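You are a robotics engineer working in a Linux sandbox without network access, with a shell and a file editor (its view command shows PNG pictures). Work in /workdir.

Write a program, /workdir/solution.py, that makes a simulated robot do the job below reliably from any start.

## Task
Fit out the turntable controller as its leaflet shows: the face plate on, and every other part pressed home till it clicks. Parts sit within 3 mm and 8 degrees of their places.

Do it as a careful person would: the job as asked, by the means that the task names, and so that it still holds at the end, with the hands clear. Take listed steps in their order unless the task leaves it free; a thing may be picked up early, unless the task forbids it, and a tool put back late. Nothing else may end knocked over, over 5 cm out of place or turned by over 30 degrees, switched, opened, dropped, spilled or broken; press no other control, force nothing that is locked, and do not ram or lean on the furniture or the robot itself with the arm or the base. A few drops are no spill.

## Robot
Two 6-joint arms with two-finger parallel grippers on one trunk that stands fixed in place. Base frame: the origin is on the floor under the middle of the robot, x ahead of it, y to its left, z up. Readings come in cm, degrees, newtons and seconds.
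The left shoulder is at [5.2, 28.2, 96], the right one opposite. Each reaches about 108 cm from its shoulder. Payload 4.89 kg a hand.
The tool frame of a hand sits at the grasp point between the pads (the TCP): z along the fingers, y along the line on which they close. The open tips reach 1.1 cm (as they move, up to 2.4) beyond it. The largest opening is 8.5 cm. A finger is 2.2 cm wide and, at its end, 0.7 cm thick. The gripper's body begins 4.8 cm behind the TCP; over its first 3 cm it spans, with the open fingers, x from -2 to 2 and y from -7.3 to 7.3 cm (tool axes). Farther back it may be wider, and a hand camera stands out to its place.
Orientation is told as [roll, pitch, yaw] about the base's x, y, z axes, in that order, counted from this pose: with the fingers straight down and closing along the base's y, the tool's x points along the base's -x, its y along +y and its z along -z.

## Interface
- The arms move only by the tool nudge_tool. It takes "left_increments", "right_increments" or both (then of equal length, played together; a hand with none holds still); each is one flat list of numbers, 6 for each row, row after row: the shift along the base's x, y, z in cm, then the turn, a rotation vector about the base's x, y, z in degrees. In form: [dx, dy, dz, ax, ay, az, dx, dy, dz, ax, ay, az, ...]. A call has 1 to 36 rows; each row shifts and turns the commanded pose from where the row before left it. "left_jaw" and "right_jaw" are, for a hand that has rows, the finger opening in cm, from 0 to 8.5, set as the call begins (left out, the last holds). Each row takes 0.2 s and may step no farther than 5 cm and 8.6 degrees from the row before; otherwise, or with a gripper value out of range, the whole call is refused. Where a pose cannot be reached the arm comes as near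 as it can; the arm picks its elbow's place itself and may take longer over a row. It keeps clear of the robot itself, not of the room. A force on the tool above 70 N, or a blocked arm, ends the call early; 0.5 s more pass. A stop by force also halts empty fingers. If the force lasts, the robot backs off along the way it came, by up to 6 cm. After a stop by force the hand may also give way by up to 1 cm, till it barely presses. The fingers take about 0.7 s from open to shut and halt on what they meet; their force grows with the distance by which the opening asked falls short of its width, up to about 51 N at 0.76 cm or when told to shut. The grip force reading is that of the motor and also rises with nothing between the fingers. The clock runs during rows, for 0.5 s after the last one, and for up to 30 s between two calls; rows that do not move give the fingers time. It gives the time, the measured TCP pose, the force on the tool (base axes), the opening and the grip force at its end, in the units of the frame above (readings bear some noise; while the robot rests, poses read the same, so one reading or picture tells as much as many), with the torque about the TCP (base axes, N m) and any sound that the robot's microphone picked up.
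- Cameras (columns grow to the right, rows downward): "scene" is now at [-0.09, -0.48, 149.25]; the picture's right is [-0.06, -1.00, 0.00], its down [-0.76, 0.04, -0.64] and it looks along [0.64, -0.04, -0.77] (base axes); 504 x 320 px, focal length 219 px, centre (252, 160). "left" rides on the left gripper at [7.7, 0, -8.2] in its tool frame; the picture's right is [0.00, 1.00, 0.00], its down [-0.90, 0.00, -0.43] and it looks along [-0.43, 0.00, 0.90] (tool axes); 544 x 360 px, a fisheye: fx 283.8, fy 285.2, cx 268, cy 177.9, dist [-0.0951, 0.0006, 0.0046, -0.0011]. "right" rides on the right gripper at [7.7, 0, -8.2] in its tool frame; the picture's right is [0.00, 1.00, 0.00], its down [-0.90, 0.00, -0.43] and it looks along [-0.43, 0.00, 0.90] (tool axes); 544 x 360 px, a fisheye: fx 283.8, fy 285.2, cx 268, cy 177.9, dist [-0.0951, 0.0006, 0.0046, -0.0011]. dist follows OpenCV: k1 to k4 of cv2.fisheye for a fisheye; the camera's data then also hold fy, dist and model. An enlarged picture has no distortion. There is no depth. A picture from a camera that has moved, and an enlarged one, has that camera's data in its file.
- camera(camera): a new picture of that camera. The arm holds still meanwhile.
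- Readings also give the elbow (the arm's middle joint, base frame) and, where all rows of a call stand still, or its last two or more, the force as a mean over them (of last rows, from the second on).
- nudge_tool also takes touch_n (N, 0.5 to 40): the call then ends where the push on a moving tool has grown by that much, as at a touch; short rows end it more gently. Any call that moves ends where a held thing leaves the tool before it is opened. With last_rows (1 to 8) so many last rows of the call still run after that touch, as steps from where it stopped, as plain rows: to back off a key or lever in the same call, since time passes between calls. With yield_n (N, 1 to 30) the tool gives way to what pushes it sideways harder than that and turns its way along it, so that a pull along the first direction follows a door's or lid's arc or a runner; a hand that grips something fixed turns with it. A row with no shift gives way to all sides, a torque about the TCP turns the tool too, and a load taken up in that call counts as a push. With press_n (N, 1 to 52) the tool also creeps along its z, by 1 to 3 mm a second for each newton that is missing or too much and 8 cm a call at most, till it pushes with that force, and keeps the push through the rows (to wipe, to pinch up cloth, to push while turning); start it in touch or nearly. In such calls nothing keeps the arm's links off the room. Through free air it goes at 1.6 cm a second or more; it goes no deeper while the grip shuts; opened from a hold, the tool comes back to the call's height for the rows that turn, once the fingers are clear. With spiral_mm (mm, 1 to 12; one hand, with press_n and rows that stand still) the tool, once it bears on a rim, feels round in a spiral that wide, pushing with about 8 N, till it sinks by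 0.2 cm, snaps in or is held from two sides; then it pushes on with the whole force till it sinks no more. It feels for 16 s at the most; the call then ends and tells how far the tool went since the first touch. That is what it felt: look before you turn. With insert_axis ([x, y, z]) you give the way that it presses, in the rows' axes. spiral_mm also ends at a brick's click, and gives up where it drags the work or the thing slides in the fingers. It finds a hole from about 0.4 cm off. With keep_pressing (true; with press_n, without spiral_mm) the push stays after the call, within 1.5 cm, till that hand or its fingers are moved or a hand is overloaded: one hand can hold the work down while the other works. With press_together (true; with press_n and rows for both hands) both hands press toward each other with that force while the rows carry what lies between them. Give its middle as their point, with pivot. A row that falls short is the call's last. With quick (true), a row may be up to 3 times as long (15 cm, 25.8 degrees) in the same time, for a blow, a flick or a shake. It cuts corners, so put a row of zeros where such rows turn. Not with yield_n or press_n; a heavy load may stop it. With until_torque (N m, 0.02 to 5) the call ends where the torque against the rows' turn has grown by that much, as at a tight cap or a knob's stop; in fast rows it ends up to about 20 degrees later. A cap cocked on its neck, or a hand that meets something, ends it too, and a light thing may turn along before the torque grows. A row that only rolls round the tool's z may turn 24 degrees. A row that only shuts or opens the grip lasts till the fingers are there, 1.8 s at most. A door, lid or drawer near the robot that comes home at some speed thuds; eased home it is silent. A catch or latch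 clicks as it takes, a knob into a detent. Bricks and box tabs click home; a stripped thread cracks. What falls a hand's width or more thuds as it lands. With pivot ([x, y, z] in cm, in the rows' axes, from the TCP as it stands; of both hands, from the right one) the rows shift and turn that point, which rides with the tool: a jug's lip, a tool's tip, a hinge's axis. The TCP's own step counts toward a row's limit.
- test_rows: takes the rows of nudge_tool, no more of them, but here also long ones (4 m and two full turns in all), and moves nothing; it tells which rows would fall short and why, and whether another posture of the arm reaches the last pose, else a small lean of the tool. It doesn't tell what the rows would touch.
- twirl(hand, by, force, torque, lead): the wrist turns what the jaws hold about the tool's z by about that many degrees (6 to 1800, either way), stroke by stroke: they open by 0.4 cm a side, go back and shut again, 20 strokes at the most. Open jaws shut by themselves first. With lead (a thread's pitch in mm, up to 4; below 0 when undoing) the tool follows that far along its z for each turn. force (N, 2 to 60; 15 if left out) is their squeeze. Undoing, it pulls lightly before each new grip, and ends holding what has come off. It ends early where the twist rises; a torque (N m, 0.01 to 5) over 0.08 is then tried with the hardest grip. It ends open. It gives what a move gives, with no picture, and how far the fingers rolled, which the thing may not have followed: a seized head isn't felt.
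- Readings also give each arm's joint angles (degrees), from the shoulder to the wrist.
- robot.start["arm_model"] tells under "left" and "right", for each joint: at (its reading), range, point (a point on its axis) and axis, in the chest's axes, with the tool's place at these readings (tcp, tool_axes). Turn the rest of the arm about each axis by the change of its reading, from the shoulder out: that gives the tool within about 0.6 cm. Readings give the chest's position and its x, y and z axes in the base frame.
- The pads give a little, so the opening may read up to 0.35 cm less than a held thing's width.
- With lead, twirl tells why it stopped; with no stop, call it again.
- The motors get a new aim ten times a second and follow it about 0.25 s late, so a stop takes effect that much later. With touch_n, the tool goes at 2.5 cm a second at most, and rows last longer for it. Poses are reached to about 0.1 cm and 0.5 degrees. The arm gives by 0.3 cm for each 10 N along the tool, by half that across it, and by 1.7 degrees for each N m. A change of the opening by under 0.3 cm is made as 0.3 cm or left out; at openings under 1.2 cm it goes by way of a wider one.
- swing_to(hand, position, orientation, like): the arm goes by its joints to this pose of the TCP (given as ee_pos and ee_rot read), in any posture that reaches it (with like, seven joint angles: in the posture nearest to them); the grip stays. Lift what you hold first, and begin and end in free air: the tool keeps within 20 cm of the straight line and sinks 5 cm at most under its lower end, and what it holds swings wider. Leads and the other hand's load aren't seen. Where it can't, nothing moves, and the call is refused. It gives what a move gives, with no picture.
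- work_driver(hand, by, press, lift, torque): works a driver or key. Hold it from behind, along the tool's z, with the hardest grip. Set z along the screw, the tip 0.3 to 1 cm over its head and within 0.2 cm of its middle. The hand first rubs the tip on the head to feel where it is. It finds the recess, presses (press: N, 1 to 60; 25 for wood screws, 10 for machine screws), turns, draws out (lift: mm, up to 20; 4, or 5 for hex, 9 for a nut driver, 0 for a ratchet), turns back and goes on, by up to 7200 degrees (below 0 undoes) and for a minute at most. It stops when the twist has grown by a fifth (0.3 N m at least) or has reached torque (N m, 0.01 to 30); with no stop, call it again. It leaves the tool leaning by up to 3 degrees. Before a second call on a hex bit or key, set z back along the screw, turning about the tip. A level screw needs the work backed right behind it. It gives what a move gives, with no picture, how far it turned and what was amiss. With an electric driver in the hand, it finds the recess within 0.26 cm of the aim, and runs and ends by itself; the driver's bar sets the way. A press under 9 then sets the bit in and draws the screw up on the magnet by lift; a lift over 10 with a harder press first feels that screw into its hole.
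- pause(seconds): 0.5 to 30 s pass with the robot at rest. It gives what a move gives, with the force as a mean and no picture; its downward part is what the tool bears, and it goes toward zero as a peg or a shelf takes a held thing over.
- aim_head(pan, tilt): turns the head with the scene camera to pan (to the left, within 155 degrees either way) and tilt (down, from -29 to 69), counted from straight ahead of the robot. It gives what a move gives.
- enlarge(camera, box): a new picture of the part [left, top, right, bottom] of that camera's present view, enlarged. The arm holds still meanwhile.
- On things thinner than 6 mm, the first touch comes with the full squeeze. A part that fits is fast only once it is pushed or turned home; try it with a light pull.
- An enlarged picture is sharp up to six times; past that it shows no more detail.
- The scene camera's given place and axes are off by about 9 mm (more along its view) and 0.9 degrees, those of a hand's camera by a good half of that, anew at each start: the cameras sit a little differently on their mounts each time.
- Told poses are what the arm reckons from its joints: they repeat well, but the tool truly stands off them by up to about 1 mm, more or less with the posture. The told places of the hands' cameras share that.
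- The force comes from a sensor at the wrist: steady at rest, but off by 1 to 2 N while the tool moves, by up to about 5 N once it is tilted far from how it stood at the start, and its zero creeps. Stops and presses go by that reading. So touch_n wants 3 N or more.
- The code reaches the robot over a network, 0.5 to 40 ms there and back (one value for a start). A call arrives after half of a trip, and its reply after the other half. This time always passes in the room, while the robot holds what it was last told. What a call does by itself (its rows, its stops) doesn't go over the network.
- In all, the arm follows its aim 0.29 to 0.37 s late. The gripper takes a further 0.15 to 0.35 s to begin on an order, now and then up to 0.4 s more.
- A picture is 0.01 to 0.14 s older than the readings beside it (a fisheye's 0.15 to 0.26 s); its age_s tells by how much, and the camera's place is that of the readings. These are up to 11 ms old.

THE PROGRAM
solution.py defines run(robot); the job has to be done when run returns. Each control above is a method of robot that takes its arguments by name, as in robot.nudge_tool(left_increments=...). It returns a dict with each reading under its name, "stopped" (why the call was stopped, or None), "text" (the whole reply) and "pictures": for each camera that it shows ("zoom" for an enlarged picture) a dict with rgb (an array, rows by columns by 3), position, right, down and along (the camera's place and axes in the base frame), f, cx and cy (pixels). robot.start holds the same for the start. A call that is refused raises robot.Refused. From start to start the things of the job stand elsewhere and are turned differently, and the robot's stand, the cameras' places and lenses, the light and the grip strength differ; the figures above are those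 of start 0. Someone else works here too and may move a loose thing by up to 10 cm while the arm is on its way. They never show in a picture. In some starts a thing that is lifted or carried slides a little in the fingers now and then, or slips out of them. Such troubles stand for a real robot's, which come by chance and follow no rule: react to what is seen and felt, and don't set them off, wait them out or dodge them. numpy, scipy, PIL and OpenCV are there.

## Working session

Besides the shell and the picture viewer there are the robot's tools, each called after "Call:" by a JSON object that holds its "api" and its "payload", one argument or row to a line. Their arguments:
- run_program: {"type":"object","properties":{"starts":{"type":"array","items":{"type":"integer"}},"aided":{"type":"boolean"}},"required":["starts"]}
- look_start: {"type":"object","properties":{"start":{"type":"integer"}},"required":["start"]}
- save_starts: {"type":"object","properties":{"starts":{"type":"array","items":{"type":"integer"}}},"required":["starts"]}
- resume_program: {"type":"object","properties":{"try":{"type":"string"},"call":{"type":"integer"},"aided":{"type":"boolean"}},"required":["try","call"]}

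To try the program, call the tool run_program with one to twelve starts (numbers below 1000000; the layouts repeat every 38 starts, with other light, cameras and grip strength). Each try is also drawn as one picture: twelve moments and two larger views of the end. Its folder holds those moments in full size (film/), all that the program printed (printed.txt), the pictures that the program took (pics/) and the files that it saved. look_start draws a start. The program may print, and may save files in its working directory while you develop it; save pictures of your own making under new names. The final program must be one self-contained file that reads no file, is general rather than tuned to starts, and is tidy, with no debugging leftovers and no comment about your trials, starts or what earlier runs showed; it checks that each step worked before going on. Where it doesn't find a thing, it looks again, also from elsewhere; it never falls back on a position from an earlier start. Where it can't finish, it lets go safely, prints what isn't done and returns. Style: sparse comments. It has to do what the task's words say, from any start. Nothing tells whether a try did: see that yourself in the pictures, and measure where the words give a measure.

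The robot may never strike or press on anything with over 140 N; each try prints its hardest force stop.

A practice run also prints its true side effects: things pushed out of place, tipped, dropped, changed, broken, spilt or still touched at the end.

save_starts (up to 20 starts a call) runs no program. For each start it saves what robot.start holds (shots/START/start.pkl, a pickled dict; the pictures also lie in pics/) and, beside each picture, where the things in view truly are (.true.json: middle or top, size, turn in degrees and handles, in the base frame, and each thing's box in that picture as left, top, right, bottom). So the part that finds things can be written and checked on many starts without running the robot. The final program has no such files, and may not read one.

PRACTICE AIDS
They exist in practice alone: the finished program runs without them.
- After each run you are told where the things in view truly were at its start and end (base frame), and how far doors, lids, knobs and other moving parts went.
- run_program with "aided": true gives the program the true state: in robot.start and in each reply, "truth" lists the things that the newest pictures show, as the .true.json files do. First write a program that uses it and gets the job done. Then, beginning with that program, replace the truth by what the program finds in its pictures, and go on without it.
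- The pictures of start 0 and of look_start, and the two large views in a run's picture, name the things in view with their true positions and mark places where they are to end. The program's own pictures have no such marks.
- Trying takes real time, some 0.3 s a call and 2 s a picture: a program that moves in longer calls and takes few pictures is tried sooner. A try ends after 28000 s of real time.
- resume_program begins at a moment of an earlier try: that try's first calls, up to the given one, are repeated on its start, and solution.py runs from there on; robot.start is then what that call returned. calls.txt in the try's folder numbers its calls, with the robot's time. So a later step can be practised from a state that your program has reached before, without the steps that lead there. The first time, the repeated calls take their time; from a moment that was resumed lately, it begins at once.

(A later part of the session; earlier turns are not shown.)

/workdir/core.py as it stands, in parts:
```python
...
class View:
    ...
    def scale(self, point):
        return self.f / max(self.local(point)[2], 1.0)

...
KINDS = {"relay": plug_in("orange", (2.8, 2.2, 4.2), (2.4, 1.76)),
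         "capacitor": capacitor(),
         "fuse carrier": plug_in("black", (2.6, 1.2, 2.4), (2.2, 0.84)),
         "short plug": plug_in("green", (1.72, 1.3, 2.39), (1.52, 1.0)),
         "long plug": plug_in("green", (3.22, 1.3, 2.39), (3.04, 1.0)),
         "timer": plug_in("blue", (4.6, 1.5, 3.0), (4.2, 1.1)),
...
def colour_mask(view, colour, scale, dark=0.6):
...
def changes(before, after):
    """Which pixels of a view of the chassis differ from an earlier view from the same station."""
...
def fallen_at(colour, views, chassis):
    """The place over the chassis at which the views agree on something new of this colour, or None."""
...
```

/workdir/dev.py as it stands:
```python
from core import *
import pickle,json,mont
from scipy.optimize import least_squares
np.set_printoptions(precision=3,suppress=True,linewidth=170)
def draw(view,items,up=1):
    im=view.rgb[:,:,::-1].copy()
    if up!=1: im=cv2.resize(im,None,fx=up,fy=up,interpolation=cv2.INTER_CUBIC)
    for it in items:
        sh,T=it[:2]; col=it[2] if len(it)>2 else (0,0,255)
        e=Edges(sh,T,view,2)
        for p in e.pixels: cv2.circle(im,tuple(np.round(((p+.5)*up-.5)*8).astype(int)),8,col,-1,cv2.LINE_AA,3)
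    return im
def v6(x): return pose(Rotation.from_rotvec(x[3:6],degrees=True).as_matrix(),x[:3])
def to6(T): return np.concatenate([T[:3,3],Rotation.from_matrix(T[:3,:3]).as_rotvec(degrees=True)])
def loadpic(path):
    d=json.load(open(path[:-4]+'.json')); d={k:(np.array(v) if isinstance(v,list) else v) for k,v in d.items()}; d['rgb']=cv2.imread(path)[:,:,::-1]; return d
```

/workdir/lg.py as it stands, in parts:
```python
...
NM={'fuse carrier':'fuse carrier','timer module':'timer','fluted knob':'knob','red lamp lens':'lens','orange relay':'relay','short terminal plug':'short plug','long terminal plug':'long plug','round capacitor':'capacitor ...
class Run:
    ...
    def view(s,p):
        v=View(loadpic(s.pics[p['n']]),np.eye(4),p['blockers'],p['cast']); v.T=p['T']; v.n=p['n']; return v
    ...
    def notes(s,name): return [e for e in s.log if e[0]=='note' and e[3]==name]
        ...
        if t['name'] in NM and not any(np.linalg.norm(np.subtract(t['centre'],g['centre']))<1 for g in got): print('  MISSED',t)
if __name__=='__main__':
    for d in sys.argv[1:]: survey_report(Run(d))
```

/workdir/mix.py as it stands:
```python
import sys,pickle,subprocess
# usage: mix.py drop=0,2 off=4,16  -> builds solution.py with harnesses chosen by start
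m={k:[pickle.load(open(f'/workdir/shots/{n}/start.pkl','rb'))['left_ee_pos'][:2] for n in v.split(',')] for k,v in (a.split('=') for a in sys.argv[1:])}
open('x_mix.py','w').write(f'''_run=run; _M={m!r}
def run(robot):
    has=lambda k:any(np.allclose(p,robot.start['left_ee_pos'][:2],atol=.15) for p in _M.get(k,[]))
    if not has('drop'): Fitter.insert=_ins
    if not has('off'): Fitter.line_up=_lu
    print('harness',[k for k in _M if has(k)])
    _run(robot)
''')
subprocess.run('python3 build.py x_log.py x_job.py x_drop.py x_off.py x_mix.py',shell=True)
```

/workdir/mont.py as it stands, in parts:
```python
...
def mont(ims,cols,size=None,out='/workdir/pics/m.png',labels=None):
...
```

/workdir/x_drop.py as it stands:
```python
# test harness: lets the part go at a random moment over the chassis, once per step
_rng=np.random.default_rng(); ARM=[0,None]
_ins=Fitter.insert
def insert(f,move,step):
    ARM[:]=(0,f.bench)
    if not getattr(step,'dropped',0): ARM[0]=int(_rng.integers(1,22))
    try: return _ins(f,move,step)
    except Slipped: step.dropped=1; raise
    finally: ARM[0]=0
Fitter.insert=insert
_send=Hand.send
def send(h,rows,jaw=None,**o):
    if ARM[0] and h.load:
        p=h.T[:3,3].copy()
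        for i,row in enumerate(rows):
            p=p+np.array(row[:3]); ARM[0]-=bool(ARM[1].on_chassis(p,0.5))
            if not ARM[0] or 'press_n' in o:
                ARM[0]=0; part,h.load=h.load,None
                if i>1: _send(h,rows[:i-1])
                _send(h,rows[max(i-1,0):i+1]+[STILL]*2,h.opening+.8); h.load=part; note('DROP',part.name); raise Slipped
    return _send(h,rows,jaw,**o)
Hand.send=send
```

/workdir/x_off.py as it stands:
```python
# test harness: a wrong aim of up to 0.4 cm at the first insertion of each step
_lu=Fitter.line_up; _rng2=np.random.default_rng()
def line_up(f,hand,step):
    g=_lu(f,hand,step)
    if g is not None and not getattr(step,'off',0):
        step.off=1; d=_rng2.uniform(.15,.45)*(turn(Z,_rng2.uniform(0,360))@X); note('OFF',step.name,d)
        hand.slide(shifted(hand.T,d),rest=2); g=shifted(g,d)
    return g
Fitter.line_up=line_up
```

Call:
{"api": "run_program", "payload": {
  "starts": [0,2,3,8,4,16,32,34,1,5],
  "aided": true
}}

```text
start 0: the program ran to its end; ended at 843 s after 619 calls; force stops 0; side effects: none; picture: runs/018_start0/film.png
truly, at the start (base frame, cm): controller chassis middle [71.8, -1.3, 78.0], turned 31.0 degrees; face plate middle [47.0, 1.8, 75.6], turned -45.0 degrees; orange relay middle [60.6, 16.9, 76.0], turned -80.0 degrees; fuse carrier middle [82.5, -22.9, 75.5], turned 15.0 degrees; fuse carrier middle [68.8, -25.3, 75.5], turned -143.0 degrees; short terminal plug middle [58.1, -10.5, 75.5], turned -25.0 degrees; long terminal plug middle [48.0, 15.0, 75.5], turned -125.0 degrees; timer module middle [78.9, -12.7, 75.6], turned -172.0 degrees; round capacitor middle [48.9, 8.6, 76.1], turned -30.0 degrees; fluted knob middle [74.2, -30.0,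 75.7], turned -115.0 degrees; fluted knob middle [67.5, -20.1, 75.7], turned -134.0 degrees; red lamp lens middle [89.9, -8.2, 75.7], turned -78.0 degrees; purple cloth middle [66.5, 32.8, 75.6], its own corners [[59.0, 42.5, 74.1], [71.1, 37.0, 74.1], [66.6, 22.7, 74.1], [63.5, 23.4, 74.1]], 26% lying open; blue work board middle [67.2, -5.0, 74.4], turned -45.0 degrees; controller leaflet middle [99.9, 7.0, 87.3], turned -39.0 degrees
truly, at the end (base frame, cm): controller chassis middle [71.9, -1.3, 78.0], turned 31.0 degrees; face plate middle [47.0, 1.8, 75.6], turned -45.0 degrees; orange relay middle [63.2, -1.2, 79.8], turned 31.0 degrees; fuse carrier middle [71.9, 1.5, 78.3], turned 32.0 degrees; fuse carrier middle [71.4, 3.8, 78.9], turned 33.0 degrees; short terminal plug middle [58.1, -10.5, 75.5], turned -25.0 degrees; long terminal plug middle [48.0, 15.0, 75.5], turned -125.0 degrees; timer module middle [78.9, -12.7, 75.6], turned -172.0 degrees; round capacitor middle [67.3, 1.3, 79.7], turned -7.0 degrees; fluted knob middle [74.2, -30.0, 75.7], turned -115.0 degrees; fluted knob middle [67.5, -20.1, 75.7], turned -134.0 degrees; red lamp lens middle [89.9, -8.2, 75.7], turned -78.0 degrees
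harness ['drop']
Stopped: the fuse carrier could not be fitted
Not fitted: fuse carrier, short plug, long plug, timer, face plate, knob, knob, lens
calls 619 t 842.9 cpu 49

start 2: the program ran to its end; ended at 964 s after 697 calls; force stops 0; side effects: none; picture: runs/018_start2/film.png
truly, at the start (base frame, cm): controller chassis middle [65.1, 0.0, 78.0], turned -45.0 degrees; face plate middle [42.8, 15.8, 75.6], turned -42.0 degrees; orange relay middle [54.8, 28.3, 76.0], turned -18.0 degrees; fuse carrier middle [72.0, -27.1, 75.5], turned -36.0 degrees; fuse carrier middle [84.7, -15.6, 75.5], turned 74.0 degrees; short terminal plug middle [68.5, 10.0, 75.5], turned 52.0 degrees; long terminal plug middle [55.9, 12.1, 75.5], turned -65.0 degrees; timer module middle [89.6, -6.3, 75.6], turned 128.0 degrees; round capacitor middle [50.3, 24.7, 76.1], turned -149.0 degrees; fluted knob middle [93.8, -11.7, 75.7], turned 82.0 degrees; fluted knob middle [68.0, -16.0, 75.7], turned -75.0 degrees; red lamp lens middle [60.5, -16.2, 75.7], turned 19.0 degrees; purple cloth middle [62.9, 36.4, 75.6], its own corners [[55.4, 46.1, 74.1], [67.6, 40.6, 74.1], [63.1, 26.2, 74.1], [59.9, 26.9, 74.1]], 26% lying open; controller leaflet middle [95.5, 12.7, 87.3], turned -51.0 degrees; blue work board middle [63.6, -1.4, 74.4], turned -45.0 degrees
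truly, at the end (base frame, cm): controller chassis middle [65.1, 0.0, 78.0], turned -45.0 degrees; face plate middle [42.8, 15.8, 75.6], turned -42.0 degrees; orange relay middle [63.1, 8.5, 79.8], turned -45.0 degrees; fuse carrier middle [69.9, 1.7, 78.9], turned -44.0 degrees; fuse carrier middle [59.7, 2.8, 78.9], turned 128.0 degrees; short terminal plug middle [68.5, 10.0, 75.5], turned 52.0 degrees; long terminal plug middle [55.9, 12.1, 75.5], turned -65.0 degrees; timer module middle [89.6, -6.3, 75.6], turned 128.0 degrees; round capacitor middle [66.5, 5.1, 79.6], turned -141.0 degrees; fluted knob middle [93.8, -11.7, 75.7], turned 82.0 degrees; fluted knob middle [68.0, -16.0, 75.7], turned -75.0 degrees; red lamp lens middle [60.5, -16.2, 75.7], turned 19.0 degrees; door lever middle [60.9, 90.7, 102.1], turned to -0.0 degrees (shut 0.0, open 40.0)
truly, parts that move: door lever turns from 0 (shut) to 40 (open) degrees: -0 at the start, -0 to -0 on the way, -0 at the end
harness ['drop']
Stopped: the fuse carrier could not be fitted
Not fitted: fuse carrier, short plug, long plug, timer, face plate, knob, knob, lens
calls 697 t 963.9 cpu 56

start 3: the program ran to its end; ended at 1744 s after 1191 calls; force stops 0; side effects: none; picture: runs/018_start3/film.png
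truly, at the start (base frame, cm): controller chassis middle [75.2, 5.2, 78.0], turned -44.0 degrees; face plate middle [53.6, 10.3, 75.6], turned -44.0 degrees; orange relay middle [53.4, 18.9, 76.0], turned 112.0 degrees; fuse carrier middle [72.9, -15.7, 75.5], turned 137.0 degrees; fuse carrier middle [92.4, -7.7, 75.5], turned -63.0 degrees; short terminal plug middle [61.1, 22.0, 75.5], turned 95.0 degrees; long terminal plug middle [62.0, 31.2, 75.5], turned -152.0 degrees; timer module middle [83.9, -7.7, 75.6], turned 135.0 degrees; round capacitor middle [74.5, 22.7, 76.1], turned -87.0 degrees; fluted knob middle [86.9, -11.4, 75.7], turned -139.0 degrees; fluted knob middle [76.7, -18.6, 75.7], turned 97.0 degrees; red lamp lens middle [99.1, -0.9, 75.7], turned 43.0 degrees; purple cloth middle [70.0, 43.4, 75.6], its own corners [[62.5, 53.1, 74.1], [74.6, 47.6, 74.1], [70.2, 33.3, 74.1], [67.0, 34.0, 74.1]], 26% lying open; blue work board middle [73.8, 3.7, 74.4], turned -44.0 degrees; controller leaflet middle [99.9, 22.8, 87.3], turned -59.0 degrees
truly, at the end (base frame, cm): controller chassis middle [75.3, 5.1, 78.0], turned -44.0 degrees; face plate middle [72.4, 2.6, 79.7], turned -45.0 degrees; orange relay middle [73.2, 13.6, 79.8], turned 135.0 degrees; fuse carrier middle [83.3, 3.7, 79.0], turned -44.0 degrees; fuse carrier middle [80.1, 6.9, 78.9], turned -43.0 degrees; short terminal plug middle [70.3, 10.6, 78.9], turned 136.0 degrees; long terminal plug middle [74.0, 6.9, 78.9], turned -45.0 degrees; timer module middle [79.2, 1.9, 79.2], turned 137.0 degrees; round capacitor middle [76.7, 10.2, 79.7], turned -57.0 degrees; fluted knob middle [86.9, -11.4, 75.7], turned -139.0 degrees; fluted knob middle [76.7, -18.6, 75.7], turned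 97.0 degrees; red lamp lens middle [99.1, -0.9, 75.7], turned 43.0 degrees
harness ['drop']
Stopped: the face plate could not be fitted
Not fitted: face plate, knob, knob, lens
calls 1191 t 1743.8 cpu 66

start 8: the program ran to its end; ended at 1680 s after 1158 calls; force stops 0; side effects: none; picture: runs/018_start8/film.png
truly, at the start (base frame, cm): controller chassis middle [79.8, -8.8, 78.0], turned 49.0 degrees; face plate middle [51.2, -1.7, 75.6], turned -47.0 degrees; orange relay middle [61.1, 10.0, 76.0], turned 131.0 degrees; fuse carrier middle [82.7, -33.8, 75.5], turned 95.0 degrees; fuse carrier middle [74.8, -33.3, 75.5], turned -162.0 degrees; short terminal plug middle [61.7, 20.2, 75.5], turned -140.0 degrees; long terminal plug middle [68.2, 0.8, 75.5], turned -22.0 degrees; timer module middle [93.5, -21.4, 75.6], turned 71.0 degrees; round capacitor middle [60.1, -12.7, 76.1], turned -33.0 degrees; fluted knob middle [88.5, -15.9, 75.7], turned 121.0 degrees; fluted knob middle [83.9, -21.1, 75.7], turned 96.0 degrees; red lamp lens middle [67.8, -25.0, 75.7], turned 93.0 degrees; purple cloth middle [70.0, 29.3, 75.6], its own corners [[62.5, 39.0, 74.1], [74.6, 33.5, 74.1], [70.2, 19.2, 74.1], [67.0, 19.8, 74.1]], 26% lying open; blue work board middle [71.1, -9.0, 74.4], turned -47.0 degrees
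truly, at the end (base frame, cm): controller chassis middle [79.9, -8.7, 78.0], turned 49.0 degrees; face plate middle [83.4, -11.8, 79.0], turned 49.0 degrees; orange relay middle [71.6, -11.3, 79.8], turned 48.0 degrees; fuse carrier middle [80.9, -0.6, 78.9], turned -131.0 degrees; fuse carrier middle [77.9, -4.1, 78.9], turned -131.0 degrees; short terminal plug middle [74.8, -14.1, 78.9], turned -131.0 degrees; long terminal plug middle [78.2, -10.1, 78.9], turned 48.0 degrees; timer module middle [82.9, -4.7, 79.2], turned 48.0 degrees; round capacitor middle [74.8, -7.7, 79.7], turned 150.0 degrees; fluted knob middle [79.3, -16.4, 80.7], turned 127.0 degrees; fluted knob middle [83.1, -12.1, 80.7], turned 88.0 degrees; red lamp lens middle [87.5, -7.1, 80.6], turned 96.0 degrees
truly, parts that move: door lever turns from 0 (shut) to 40 (open) degrees: -0 at the start, -0 to -0 on the way, -0 at the end
harness ['drop']
All parts are fitted.
calls 1158 t 1680.0 cpu 65

start 4: the program ran to its end; ended at 1288 s after 904 calls; force stops 0; side effects: none; picture: runs/018_start4/film.png
truly, at the start (base frame, cm): controller chassis middle [65.4, -0.8, 78.0], turned -45.0 degrees; face plate middle [43.8, 4.4, 75.6], turned -45.0 degrees; orange relay middle [54.8, 25.3, 76.0], turned -172.0 degrees; fuse carrier middle [83.5, -14.1, 75.5], turned -59.0 degrees; fuse carrier middle [71.9, -17.8, 75.5], turned -54.0 degrees; short terminal plug middle [50.7, 23.9, 75.5], turned -38.0 degrees; long terminal plug middle [52.7, 17.0, 75.5], turned 1.0 degrees; timer module middle [94.8, -12.8, 75.6], turned 138.0 degrees; round capacitor middle [42.4, 14.3, 76.1], turned -24.0 degrees; fluted knob middle [62.0, -19.0, 75.7], turned 158.0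 degrees; fluted knob middle [71.8, -25.5, 75.7], turned 11.0 degrees; red lamp lens middle [86.5, -3.9, 75.7], turned 85.0 degrees; purple cloth middle [62.9, 36.4, 75.6], its own corners [[55.4, 46.1, 74.1], [67.6, 40.6, 74.1], [63.1, 26.2, 74.1], [59.9, 26.9, 74.1]], 26% lying open; blue work board middle [64.0, -2.2, 74.4], turned -45.0 degrees
truly, at the end (base frame, cm): controller chassis middle [65.5, -0.7, 78.0], turned -45.0 degrees; face plate middle [62.3, -3.9, 79.0], turned -45.0 degrees; orange relay middle [63.5, 7.9, 79.8], turned 135.0 degrees; fuse carrier middle [73.5, -2.1, 79.0], turned 135.0 degrees; fuse carrier middle [70.3, 1.1, 78.9], turned -43.0 degrees; short terminal plug middle [60.5, 4.9, 78.9], turned 134.0 degrees; long terminal plug middle [64.2, 1.2, 78.9], turned -43.0 degrees; timer module middle [69.4, -3.9, 79.2], turned 135.0 degrees; round capacitor middle [66.9, 4.4, 79.7], turned -82.0 degrees; fluted knob middle [57.9, 0.4, 80.7], turned 171.0 degrees; fluted knob middle [62.0, -3.6, 80.7], turned 26.0 degrees; red lamp lens middle [66.7, -8.3, 80.6], turned 83.0 degrees
harness ['off']
All parts are fitted.
calls 904 t 1288.1 cpu 53

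start 16: the program ran to its end; ended at 1212 s after 754 calls; force stops 0; side effects: none; picture: runs/018_start16/film.png
truly, at the start (base frame, cm): controller chassis middle [70.3, -5.7, 78.0], turned -45.0 degrees; face plate middle [47.7, 0.5, 75.6], turned -45.0 degrees; orange relay middle [74.3, 5.7, 76.0], turned 161.0 degrees; fuse carrier middle [68.5, -24.8, 75.5], turned 113.0 degrees; fuse carrier middle [88.3, -14.2, 75.5], turned 32.0 degrees; short terminal plug middle [60.1, 11.7, 75.5], turned -108.0 degrees; long terminal plug middle [67.7, 14.0, 75.5], turned 75.0 degrees; timer module middle [77.0, -20.8, 75.6], turned 146.0 degrees; round capacitor middle [54.3, 9.0, 76.1], turned -142.0 degrees; fluted knob middle [84.5, -19.2, 75.7], turned 148.0 degrees; fluted knob middle [80.3, -25.2, 75.7], turned 0.0 degrees; red lamp lens middle [74.7, -28.2, 75.7], turned 36.0 degrees; blue work board middle [67.8, -6.2, 74.4], turned -45.0 degrees; purple cloth middle [66.5, 32.8, 75.6], its own corners [[59.0, 42.5, 74.1], [71.1, 37.0, 74.1], [66.6, 22.7, 74.1], [63.5, 23.4, 74.1]], 26% lying open
truly, at the end (base frame, cm): controller chassis middle [70.5, -5.7, 78.0], turned -45.0 degrees; face plate middle [67.1, -8.9, 79.0], turned -45.0 degrees; orange relay middle [68.4, 2.8, 79.9], turned 134.0 degrees; fuse carrier middle [78.5, -7.3, 78.9], turned 137.0 degrees; fuse carrier middle [75.3, -4.0, 78.9], turned -44.0 degrees; short terminal plug middle [65.5, -0.1, 78.9], turned -44.0 degrees; long terminal plug middle [69.1, -3.9, 79.0], turned 134.0 degrees; timer module middle [74.2, -9.0, 79.2], turned 134.0 degrees; round capacitor middle [71.8, -0.6, 79.7], turned -147.0 degrees; fluted knob middle [66.9, -8.6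, 80.7], turned 161.0 degrees; fluted knob middle [62.8, -4.5, 80.7], turned 20.0 degrees; red lamp lens middle [71.6, -13.3, 80.6], turned 50.0 degrees
harness ['off']
All parts are fitted.
calls 754 t 1212.1 cpu 45

start 32: the program ran to its end; ended at 1198 s after 734 calls; force stops 0; side effects: none; picture: runs/018_start32/film.png
truly, at the start (base frame, cm): controller chassis middle [44.7, -42.2, 78.0], turned -91.0 degrees; face plate middle [33.5, -23.0, 75.6], turned -91.0 degrees; orange relay middle [33.0, -36.9, 76.0], turned 101.0 degrees; fuse carrier middle [39.7, -62.6, 75.5], turned 120.0 degrees; fuse carrier middle [36.9, -68.1, 75.5], turned 70.0 degrees; short terminal plug middle [41.4, -14.3, 75.5], turned 162.0 degrees; long terminal plug middle [52.8, -22.7, 75.5], turned 148.0 degrees; timer module middle [28.7, -56.6, 75.6], turned 77.0 degrees; round capacitor middle [57.6, -32.3, 76.1], turned -67.0 degrees; fluted knob middle [43.4, -57.2, 75.7], turned -35.0 degrees; fluted knob middle [49.8, -60.6, 75.7], turned 88.0 degrees; red lamp lens middle [55.9, -68.2, 75.7], turned 37.0 degrees; blue work board middle [42.7, -42.1, 74.4], turned -91.0 degrees; controller leaflet middle [75.1, -48.9, 87.3], turned -97.0 degrees; purple cloth middle [70.2, -13.8, 75.6], its own corners [[71.8, -1.6, 74.1], [76.5, -14.1, 74.1], [63.2, -21.1, 74.1], [61.4, -18.3, 74.1]], 26% lying open; cross coupler middle [59.5, -93.5, 75.3], turned -45.0 degrees
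truly, at the end (base frame, cm): controller chassis middle [44.8, -42.2, 78.0], turned -91.0 degrees; face plate middle [40.2, -42.2, 79.0], turned -90.0 degrees; orange relay middle [49.5, -34.7, 79.9], turned -92.0 degrees; fuse carrier middle [49.4, -44.4, 78.9], turned -90.0 degrees; fuse carrier middle [49.4, -49.0, 78.9], turned 91.0 degrees; short terminal plug middle [45.3, -34.8, 78.9], turned -90.0 degrees; long terminal plug middle [45.2, -39.9, 79.0], turned 88.0 degrees; timer module middle [45.2, -47.2, 79.2], turned 89.0 degrees; round capacitor middle [49.5, -39.6, 79.7], turned 51.0 degrees; fluted knob middle [40.3, -35.9, 80.7], turned -12.0 degrees; fluted knob middle [40.2, -41.7, 80.7], turned 102.0 degrees; red lamp lens middle [40.2, -48.3, 80.6], turned 46.0 degrees
harness ['off']
All parts are fitted.
calls 734 t 1197.7 cpu 40

start 34: the program ran to its end; ended at 1746 s after 1486 calls; force stops 0; side effects: none; picture: runs/018_start34/film.png
truly, at the start (base frame, cm): controller chassis middle [46.3, -40.8, 78.0], turned -88.0 degrees; face plate middle [34.1, -22.2, 75.6], turned -88.0 degrees; orange relay middle [53.4, -22.1, 76.0], turned 7.0 degrees; fuse carrier middle [33.0, -52.9, 75.5], turned -96.0 degrees; fuse carrier middle [39.2, -68.1, 75.5], turned -149.0 degrees; short terminal plug middle [34.4, -36.2, 75.5], turned 112.0 degrees; long terminal plug middle [56.0, -28.6, 75.5], turned 49.0 degrees; timer module middle [51.1, -56.3, 75.6], turned 131.0 degrees; round capacitor middle [40.0, -18.9, 76.1], turned 15.0 degrees; fluted knob middle [31.5, -64.0, 75.7], turned -18.0 degrees; fluted knob middle [29.7, -48.2, 75.7], turned -42.0 degrees; red lamp lens middle [56.4, -68.1, 75.7], turned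 -63.0 degrees; purple cloth middle [70.2, -13.8, 75.6], its own corners [[71.8, -1.6, 74.1], [76.5, -14.1, 74.1], [63.2, -21.0, 74.1], [61.4, -18.3, 74.1]], 26% lying open; blue work board middle [44.3, -40.8, 74.4], turned -88.0 degrees
truly, at the end (base frame, cm): controller chassis middle [46.4, -40.8, 78.0], turned -88.0 degrees; face plate middle [41.8, -41.0, 79.0], turned -87.0 degrees; orange relay middle [50.7, -33.3, 79.8], turned 93.0 degrees; fuse carrier middle [51.3, -47.4, 78.9], turned 94.0 degrees; fuse carrier middle [51.1, -42.8, 78.9], turned -88.0 degrees; short terminal plug middle [46.5, -33.4, 78.9], turned -88.0 degrees; long terminal plug middle [46.7, -38.6, 78.9], turned 94.0 degrees; timer module middle [47.0, -45.8, 79.2], turned 93.0 degrees; round capacitor middle [50.8, -38.0, 79.8], turned -120.0 degrees; fluted knob middle [41.6, -34.8, 80.7], turned 29.0 degrees; fluted knob middle [41.8, -40.6, 80.7], turned -17.0 degrees; red lamp lens middle [42.1, -47.2, 80.6], turned 30.0 degrees
harness ['off']
All parts are fitted.
calls 1486 t 1746.4 cpu 396

start 1: the program ran to its end; ended at 1105 s after 733 calls; force stops 0; side effects: none; picture: runs/018_start1/film.png
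truly, at the start (base frame, cm): controller chassis middle [65.1, 0.0, 78.0], turned -45.0 degrees; face plate middle [43.5, 5.3, 75.6], turned -45.0 degrees; orange relay middle [54.2, 18.5, 76.0], turned 180.0 degrees; fuse carrier middle [88.0, -3.8, 75.3], turned -94.0 degrees; fuse carrier middle [73.4, -24.8, 75.5], turned 118.0 degrees; short terminal plug middle [49.8, 20.6, 75.5], turned -48.0 degrees; long terminal plug middle [69.8, 12.8, 75.5], turned -17.0 degrees; timer module middle [84.3, -11.3, 75.6], turned 161.0 degrees; round capacitor middle [56.8, 11.4, 76.1], turned -67.0 degrees; fluted knob middle [82.5, 3.0, 75.1], turned -49.0 degrees; fluted knob middle [68.8, -29.1, 75.3], turned -27.0 degrees; red lamp lens middle [65.1, -17.6, 75.7], turned 139.0 degrees; purple cloth middle [62.9, 36.4, 75.6], its own corners [[55.4, 46.1, 74.1], [67.6, 40.6, 74.1], [63.1, 26.2, 74.1], [59.9, 26.9, 74.1]], 26% lying open; blue work board middle [63.6, -1.4, 74.4], turned -45.0 degrees
truly, at the end (base frame, cm): controller chassis middle [65.1, 0.0, 78.0], turned -45.0 degrees; face plate middle [61.9, -3.3, 79.0], turned -45.0 degrees; orange relay middle [63.1, 8.5, 79.8], turned -45.0 degrees; fuse carrier middle [69.9, 1.7, 78.9], turned -46.0 degrees; fuse carrier middle [73.2, -1.5, 78.9], turned 135.0 degrees; short terminal plug middle [60.1, 5.5, 78.9], turned -46.0 degrees; long terminal plug middle [63.8, 1.8, 78.9], turned -45.0 degrees; timer module middle [68.9, -3.2, 79.2], turned 136.0 degrees; round capacitor middle [66.5, 5.1, 79.6], turned -134.0 degrees; fluted knob middle [57.5, 1.1, 80.7], turned 5.0 degrees; fluted knob middle [61.6, -3.0, 80.7], turned -2.0 degrees; red lamp lens middle [66.2, -7.6, 80.6], turned 151.0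 degrees
harness []
All parts are fitted.
calls 733 t 1105.1 cpu 39

start 5: the program ran to its end; ended at 1150 s after 788 calls; force stops 0; side effects: none; picture: runs/018_start5/film.png
truly, at the start (base frame, cm): controller chassis middle [74.2, -9.6, 78.0], turned -46.0 degrees; face plate middle [52.8, -3.8, 75.6], turned -46.0 degrees; orange relay middle [53.1, 5.3, 76.0], turned -23.0 degrees; fuse carrier middle [102.3, -19.2, 75.2], turned 137.0 degrees; fuse carrier middle [86.6, -34.9, 75.5], turned -62.0 degrees; short terminal plug middle [65.7, 2.8, 75.5], turned -10.0 degrees; long terminal plug middle [59.6, 2.4, 75.5], turned -26.0 degrees; timer module middle [92.9, -20.8, 75.6], turned -69.0 degrees; round capacitor middle [64.5, 15.6, 76.1], turned -168.0 degrees; fluted knob middle [80.7, -39.4, 75.7], turned -18.0 degrees; fluted knob middle [96.6, -25.3, 75.7], turned 32.0 degrees; red lamp lens middle [85.4, -29.8, 75.7], turned 29.0 degrees; purple cloth middle [73.5, 25.7, 75.6], its own corners [[66.0, 35.5, 74.1], [78.2, 30.0, 74.1], [73.7, 15.6, 74.1], [70.5, 16.3, 74.1]], 26% lying open; blue work board middle [72.8, -11.0, 74.4], turned -46.0 degrees
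truly, at the end (base frame, cm): controller chassis middle [74.3, -9.6, 78.0], turned -46.0 degrees; face plate middle [71.0, -12.7, 79.0], turned -47.0 degrees; orange relay middle [72.5, -1.1, 79.8], turned -46.0 degrees; fuse carrier middle [82.3, -11.3, 78.9], turned -47.0 degrees; fuse carrier middle [79.2, -8.0, 78.9], turned 134.0 degrees; short terminal plug middle [69.5, -4.0, 78.9], turned -46.0 degrees; long terminal plug middle [73.1, -7.7, 78.9], turned -46.0 degrees; timer module middle [78.0, -13.0, 79.3], turned 134.0 degrees; round capacitor middle [75.8, -4.5, 79.7], turned -66.0 degrees; fluted knob middle [70.7, -12.5, 80.7], turned -7.0 degrees; fluted knob middle [66.7, -8.3, 80.7], turned 45.0 degrees; red lamp lens middle [75.2, -17.2, 80.6], turned 32.0 degrees; door lever middle [71.5, 80.1, 102.1], turned to -0.0 degrees (shut 0.0, open 40.0)
truly, parts that move: door lever turns from 0 (shut) to 40 (open) degrees: -0 at the start, -0 to -0 on the way, -0 at the end
harness []
All parts are fitted.
calls 788 t 1150.4 cpu 39
```

```bash
cd /workdir
python3 tr.py 0 | cut -c1-230
```

```text
18 calib [-0.03  0.21 -0.7   0.36  0.11  0.15] 0.010
36 MAP [('whi', 47, 2), ('ora', 61, 17), ('gre', 58, -11), ('blu', 79, -13), ('pur', 49, 9), ('red', 90, -8), ('gre', 48, 15), ('bla', 82, -23), ('bla', 69, -25), ('bla', 68, -20), ('bla', 61, 40), ('bla', 76, 10), ('bla', 55, -22
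45 51 inspect orange [60.7 17.1 75.4] True
52 PLAN relay at [62.7 17.3 75.9] tilt 91 ('right', 'lean 31/60', 'w 2.8', 'gape 4.5', 'board 0', array([61.5, 10.6, 74.8])) cpu 0.2
71 PLAN relay at [61.5 10.6 74.8] tilt 0 ('right', 'lean 0/0', 'w 2.8', 'gape 4.5', 'seat', array([63.1, -1.2, 77.6])) cpu 0.2
88 NOTE DROP relay
84 88 line_up Slipped()
81 88 insert Slipped()
105 SEARCH relay True
90 105 recover None
112 148 r6 press_n=38 [63.21 -1.17 84.27] [ 0. -0. 31.] F [-8. -2. 39.] w 0.0 heard: snap
105 114 push True
123 NOTE check relay True True True (array([ 0.04, -0.01,  1.76]), 0.82)
123 129 inspect purple [48.7  8.6 75.4] True
130 PLAN capacitor at [49.3  6.7 76.1] tilt 89 ('right', 'lean 29/60', 'w 2.5', 'gape 4.2', 'board 0', array([57.3,  9.2, 74.8])) cpu 0.5
130 140 pick False
140 147 inspect purple [48.9  8.6 75.6] False
165 MAP [('whi', 47, 2), ('blu', 79, -13), ('pur', 59, 9), ('red', 90, -8), ('gre', 58, -11), ('bla', 82, -23), ('bla', 67, -20), ('gre', 48, 15), ('bla', 69, -25), ('bla', 74, -30), ('bla', 75, 9), ('bla', 79, 14), ('bla', 59, 35
140 165 recover None
165 171 inspect purple [59.   8.7 75.4] True
172 PLAN capacitor at [60.   7.3 76.1] tilt 89 ('right', 'lean 29/60', 'w 2.5', 'gape 4.2', 'board 0', array([57.1, 14.9, 74.8])) cpu 0.4
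191 PLAN capacitor at [57.  14.9 74.8] tilt 0 ('right', 'lean 0/0', 'w 2.5', 'gape 4.2', 'seat', array([67.2,  1.3, 77.6])) cpu 3.0
209 NOTE DROP capacitor
201 209 insert Slipped()
228 SEARCH capacitor True
211 228 recover None
234 316 r6 press_n=27 [67.25  1.44 83.92] [-0. -0. 31.] F [-4.  2. 27.] w 0.0 heard: snap
228 236 push True
245 NOTE check capacitor True True True (array([0.04, 0.04, 0.97]), 0.82)
245 251 inspect black [ 82.5 -22.9  75.4] True
252 NOTE short right hand would fall short: row 15 (row 15: the arm would meet the robot's body; short by 3.1 cm and 2.0 degrees; no clear posture reaches the last pose from here; it does with the tool turned by [6.
253 PLAN fuse carrier at [ 82.2 -21.8  75.5] tilt 90 ('right', 'lean 30/60', 'w 2.6', 'gape 4.3', 'board 0', array([58.5,  7.9, 74.8])) cpu 0.2
273 PLAN fuse carrier at [58.6  7.8 74.8] tilt 0 ('right', 'lean 0/0', 'w 1.2', 'gape 2.9', 'seat', array([71.4,  3.8, 77.6])) cpu 0.2
290 NOTE DROP fuse carrier
286 290 line_up Slipped()
283 290 insert Slipped()
302 SEARCH fuse carrier False
320 MAP [('whi', 47, 1), ('blu', 79, -13), ('red', 90, -8), ('gre', 48, 15), ('gre', 58, -11), ('bla', 68, -20), ('bla', 69, -25), ('bla', 63, 24), ('bla', 74, -30), ('pur', 60, 43), ('bla', 75, 9), ('bla', 69, 19), ('bla', 58, 33
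292 320 recover None
320 326 inspect black [ 67.5 -20.   75.4] True
326 332 inspect black [ 68.8 -25.3  75.4] True
333 PLAN fuse carrier at [ 69.5 -26.3  75.5] tilt 93 ('right', 'lean 33/60', 'w 2.6', 'gape 4.3', 'board 0', array([58.6,  7.7, 74.8])) cpu 0.2
352 PLAN fuse carrier at [58.6  7.6 74.8] tilt 0 ('right', 'lean 0/0', 'w 1.2', 'gape 2.9', 'seat', array([71.3,  3.8, 77.6])) cpu 0.2
374 533 r6 press_n=27 [71.51  4.15 81.25] [-2.  4. 33.] F [-7.  1. 22.] w 1.24 heard: snap
387 NOTE check fuse carrier True False True (array([0.05, 0.05, 3.37]), 0.78)
387 393 inspect black [63.3 24.  75.4] False
393 399 inspect black [ 74.3 -29.9  75.4] True
399 399 inspect black [75.4  9.3 75.4] False
399 405 inspect black [69.3 18.9 75.4] False
405 411 inspect black [58.1 32.6 75.4] False
429 MAP [('whi', 47, 2), ('blu', 79, -13), ('red', 90, -8), ('bla', 67, -20), ('gre', 58, -11), ('gre', 48, 15), ('bla', 74, -30), ('bla', 27, 8), ('bla', 76, 10), ('bla', 73, 11), ('bla', 60, 0), ('bla', 41, -5), ('bla', 57, -20)
433 NOTE short right hand would fall short: row 4 (row 4: the arm would meet the other arm; short by 0.4 cm and 2.0 degrees; no clear posture reaches the last pose from here; it does with the tool turned by [4.0, 14
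434 NOTE short right hand would fall short: row 4 (row 4: the arm would meet the other arm; short by 0.4 cm and 2.0 degrees; no clear posture reaches the last pose from here; it does with the tool turned by [4.0, 14
435 NOTE short right hand would fall short: row 4 (row 4: the arm would meet the other arm; short by 0.5 cm and 2.0 degrees; no clear posture reaches the last pose from here; it does with the tool turned by [4.0, 14
436 NOTE short right hand would fall short: row 4 (row 4: the arm would meet the other arm; short by 0.9 cm and 3.0 degrees; no clear posture reaches the last pose from here; it does with the tool turned by [4.0, 14
429 445 inspect black [27.1  7.6 75.4] False
445 457 inspect black [75.8 10.  75.4] False
457 470 inspect black [73.1 11.5 75.4] False
470 470 inspect black [60.1 -0.2 75.4] False
470 476 inspect black [41.4 -5.  75.4] False
476 482 inspect black [ 56.7 -20.4  75.4] False
491 491 fallen_at None
491 SEARCH fuse carrier False
509 MAP [('whi', 47, 1), ('blu', 79, -13), ('red', 90, -8), ('gre', 58, -11), ('gre', 48, 15), ('bla', 67, -20), ('bla', 74, -30), ('bla', 64, 24), ('bla', 27, 8), ('bla', 34, 1)]
509 521 inspect black [63.6 24.1 75.4] False
521 527 inspect black [26.9  8.2 75.4] False
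527 536 inspect black [33.8  0.5 75.4] False
554 MAP [('whi', 47, 1), ('blu', 79, -13), ('bla', 64, 24), ('gre', 48, 15), ('gre', 58, -10), ('red', 90, -8), ('bla', 67, -20), ('bla', 40, -6), ('bla', 41, -8), ('bla', 76, 10), ('bla', 70, 19), ('ora', 63, -29), ('bla', 84, -2
554 560 inspect black [63.6 23.6 75.4] False
560 566 inspect black [40.4 -5.7 75.4] False
566 575 inspect black [41.  -7.9 75.4] False
575 575 inspect black [75.6  9.7 75.4] False
575 581 inspect black [70.  18.6 75.4] False
581 581 inspect black [83.5 -1.6 75.4] False
581 593 inspect black [53.6 -4.9 75.4] False
593 593 inspect black [77.9 -5.5 75.4] False
593 593 inspect black [ 66.8 -11.6  75.4] False
593 599 inspect black [ 51.2 -16.3  75.4] False
599 605 inspect black [74.2 21.6 75.4] False
605 611 inspect black [59.5 28.6 75.4] False
611 617 inspect black [ 54.5 -19.9  75.4] False
```

```bash
cd /workdir && ls -ld --time-style=full-iso runs/017_start0 runs/018_*/ runs/018_*/log.pkl runs/014_*/log.pkl runs/013*/log.pkl solution.py | awk '{print $6,$7,$9}'
```

```text
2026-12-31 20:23:46.776648017 runs/014_start0/log.pkl
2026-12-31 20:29:34.276660718 runs/014_start16/log.pkl
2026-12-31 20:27:40.588656563 runs/014_start2/log.pkl
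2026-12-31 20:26:42.504654440 runs/014_start3/log.pkl
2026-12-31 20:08:41.941726143 runs/014_start4/log.pkl
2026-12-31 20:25:32.136651868 runs/014_start8/log.pkl
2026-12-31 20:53:09.540712445 runs/017_start0
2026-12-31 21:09:20.228747923 runs/018_start0/
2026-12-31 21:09:01.940747254 runs/018_start0/log.pkl
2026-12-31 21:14:30.320759256 runs/018_start1/
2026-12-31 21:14:06.544758387 runs/018_start1/log.pkl
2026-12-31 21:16:50.196764368 runs/018_start16/
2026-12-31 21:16:27.508763539 runs/018_start16/log.pkl
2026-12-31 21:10:15.336749937 runs/018_start2/
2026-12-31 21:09:56.460749247 runs/018_start2/log.pkl
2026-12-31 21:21:31.004774632 runs/018_start3/
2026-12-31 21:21:07.584773776 runs/018_start3/log.pkl
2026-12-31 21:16:38.292763933 runs/018_start32/
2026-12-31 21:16:16.024763120 runs/018_start32/log.pkl
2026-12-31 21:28:59.864791037 runs/018_start34/
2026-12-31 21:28:33.076790058 runs/018_start34/log.pkl
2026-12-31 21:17:36.888766075 runs/018_start4/
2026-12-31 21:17:12.305165616 runs/018_start4/log.pkl
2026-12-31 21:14:51.420760027 runs/018_start5/
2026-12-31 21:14:27.572759156 runs/018_start5/log.pkl
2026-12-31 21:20:39.448772747 runs/018_start8/
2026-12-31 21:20:15.960771889 runs/018_start8/log.pkl
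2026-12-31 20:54:51.235959330 solution.pyls: cannot access 'runs/013*/log.pkl': No such file or directory
```

```bash
cd /workdir && cat > v4.py <<'E'
from lg import *
def load_search(r,e):
    def V(p):
        v=r.view(p); v.chassis=p['chassis']; return v
    return {n:V(p) for n,p in e[5].items()},{n:V(p) for n,p in e[6].items()},e[7]
if __name__=='__main__':
    r=Run(sys.argv[1]); e=[e for e in r.notes('search') if e[1]>=int(sys.argv[2])][0]
    rec,now,st=load_search(r,e); colour=KINDS[e[4]].colour; ims=[]
    for n in now:
        v=now[n]; v.news=changes(rec[n],v); m=colour_mask(v,colour,v.scale(st['chassis'][:3,3]))
        ims.append((v.rgb[:,:,::-1],np.dstack([v.news*90,v.news*90,v.news*90+m*160]).astype(np.uint8)))
    print(e[1],e[4],e[8],fallen_at(colour,list(now.values()),st['chassis']),[(t['name'],t['centre'],t['tilt']) for t in e[10] if NM.get(t['name'])==e[4]])
    mont.mont([i[0] for i in ims]+[i[1] for i in ims],3,(500,500))
E
python3 v4.py 0 300
```

```text
302 fuse carrier False [72.518  3.016 78.246] [('fuse carrier', [72.4, 2.0, 78.6], 70), ('fuse carrier', [68.8, -25.3, 75.5], 90)]
```

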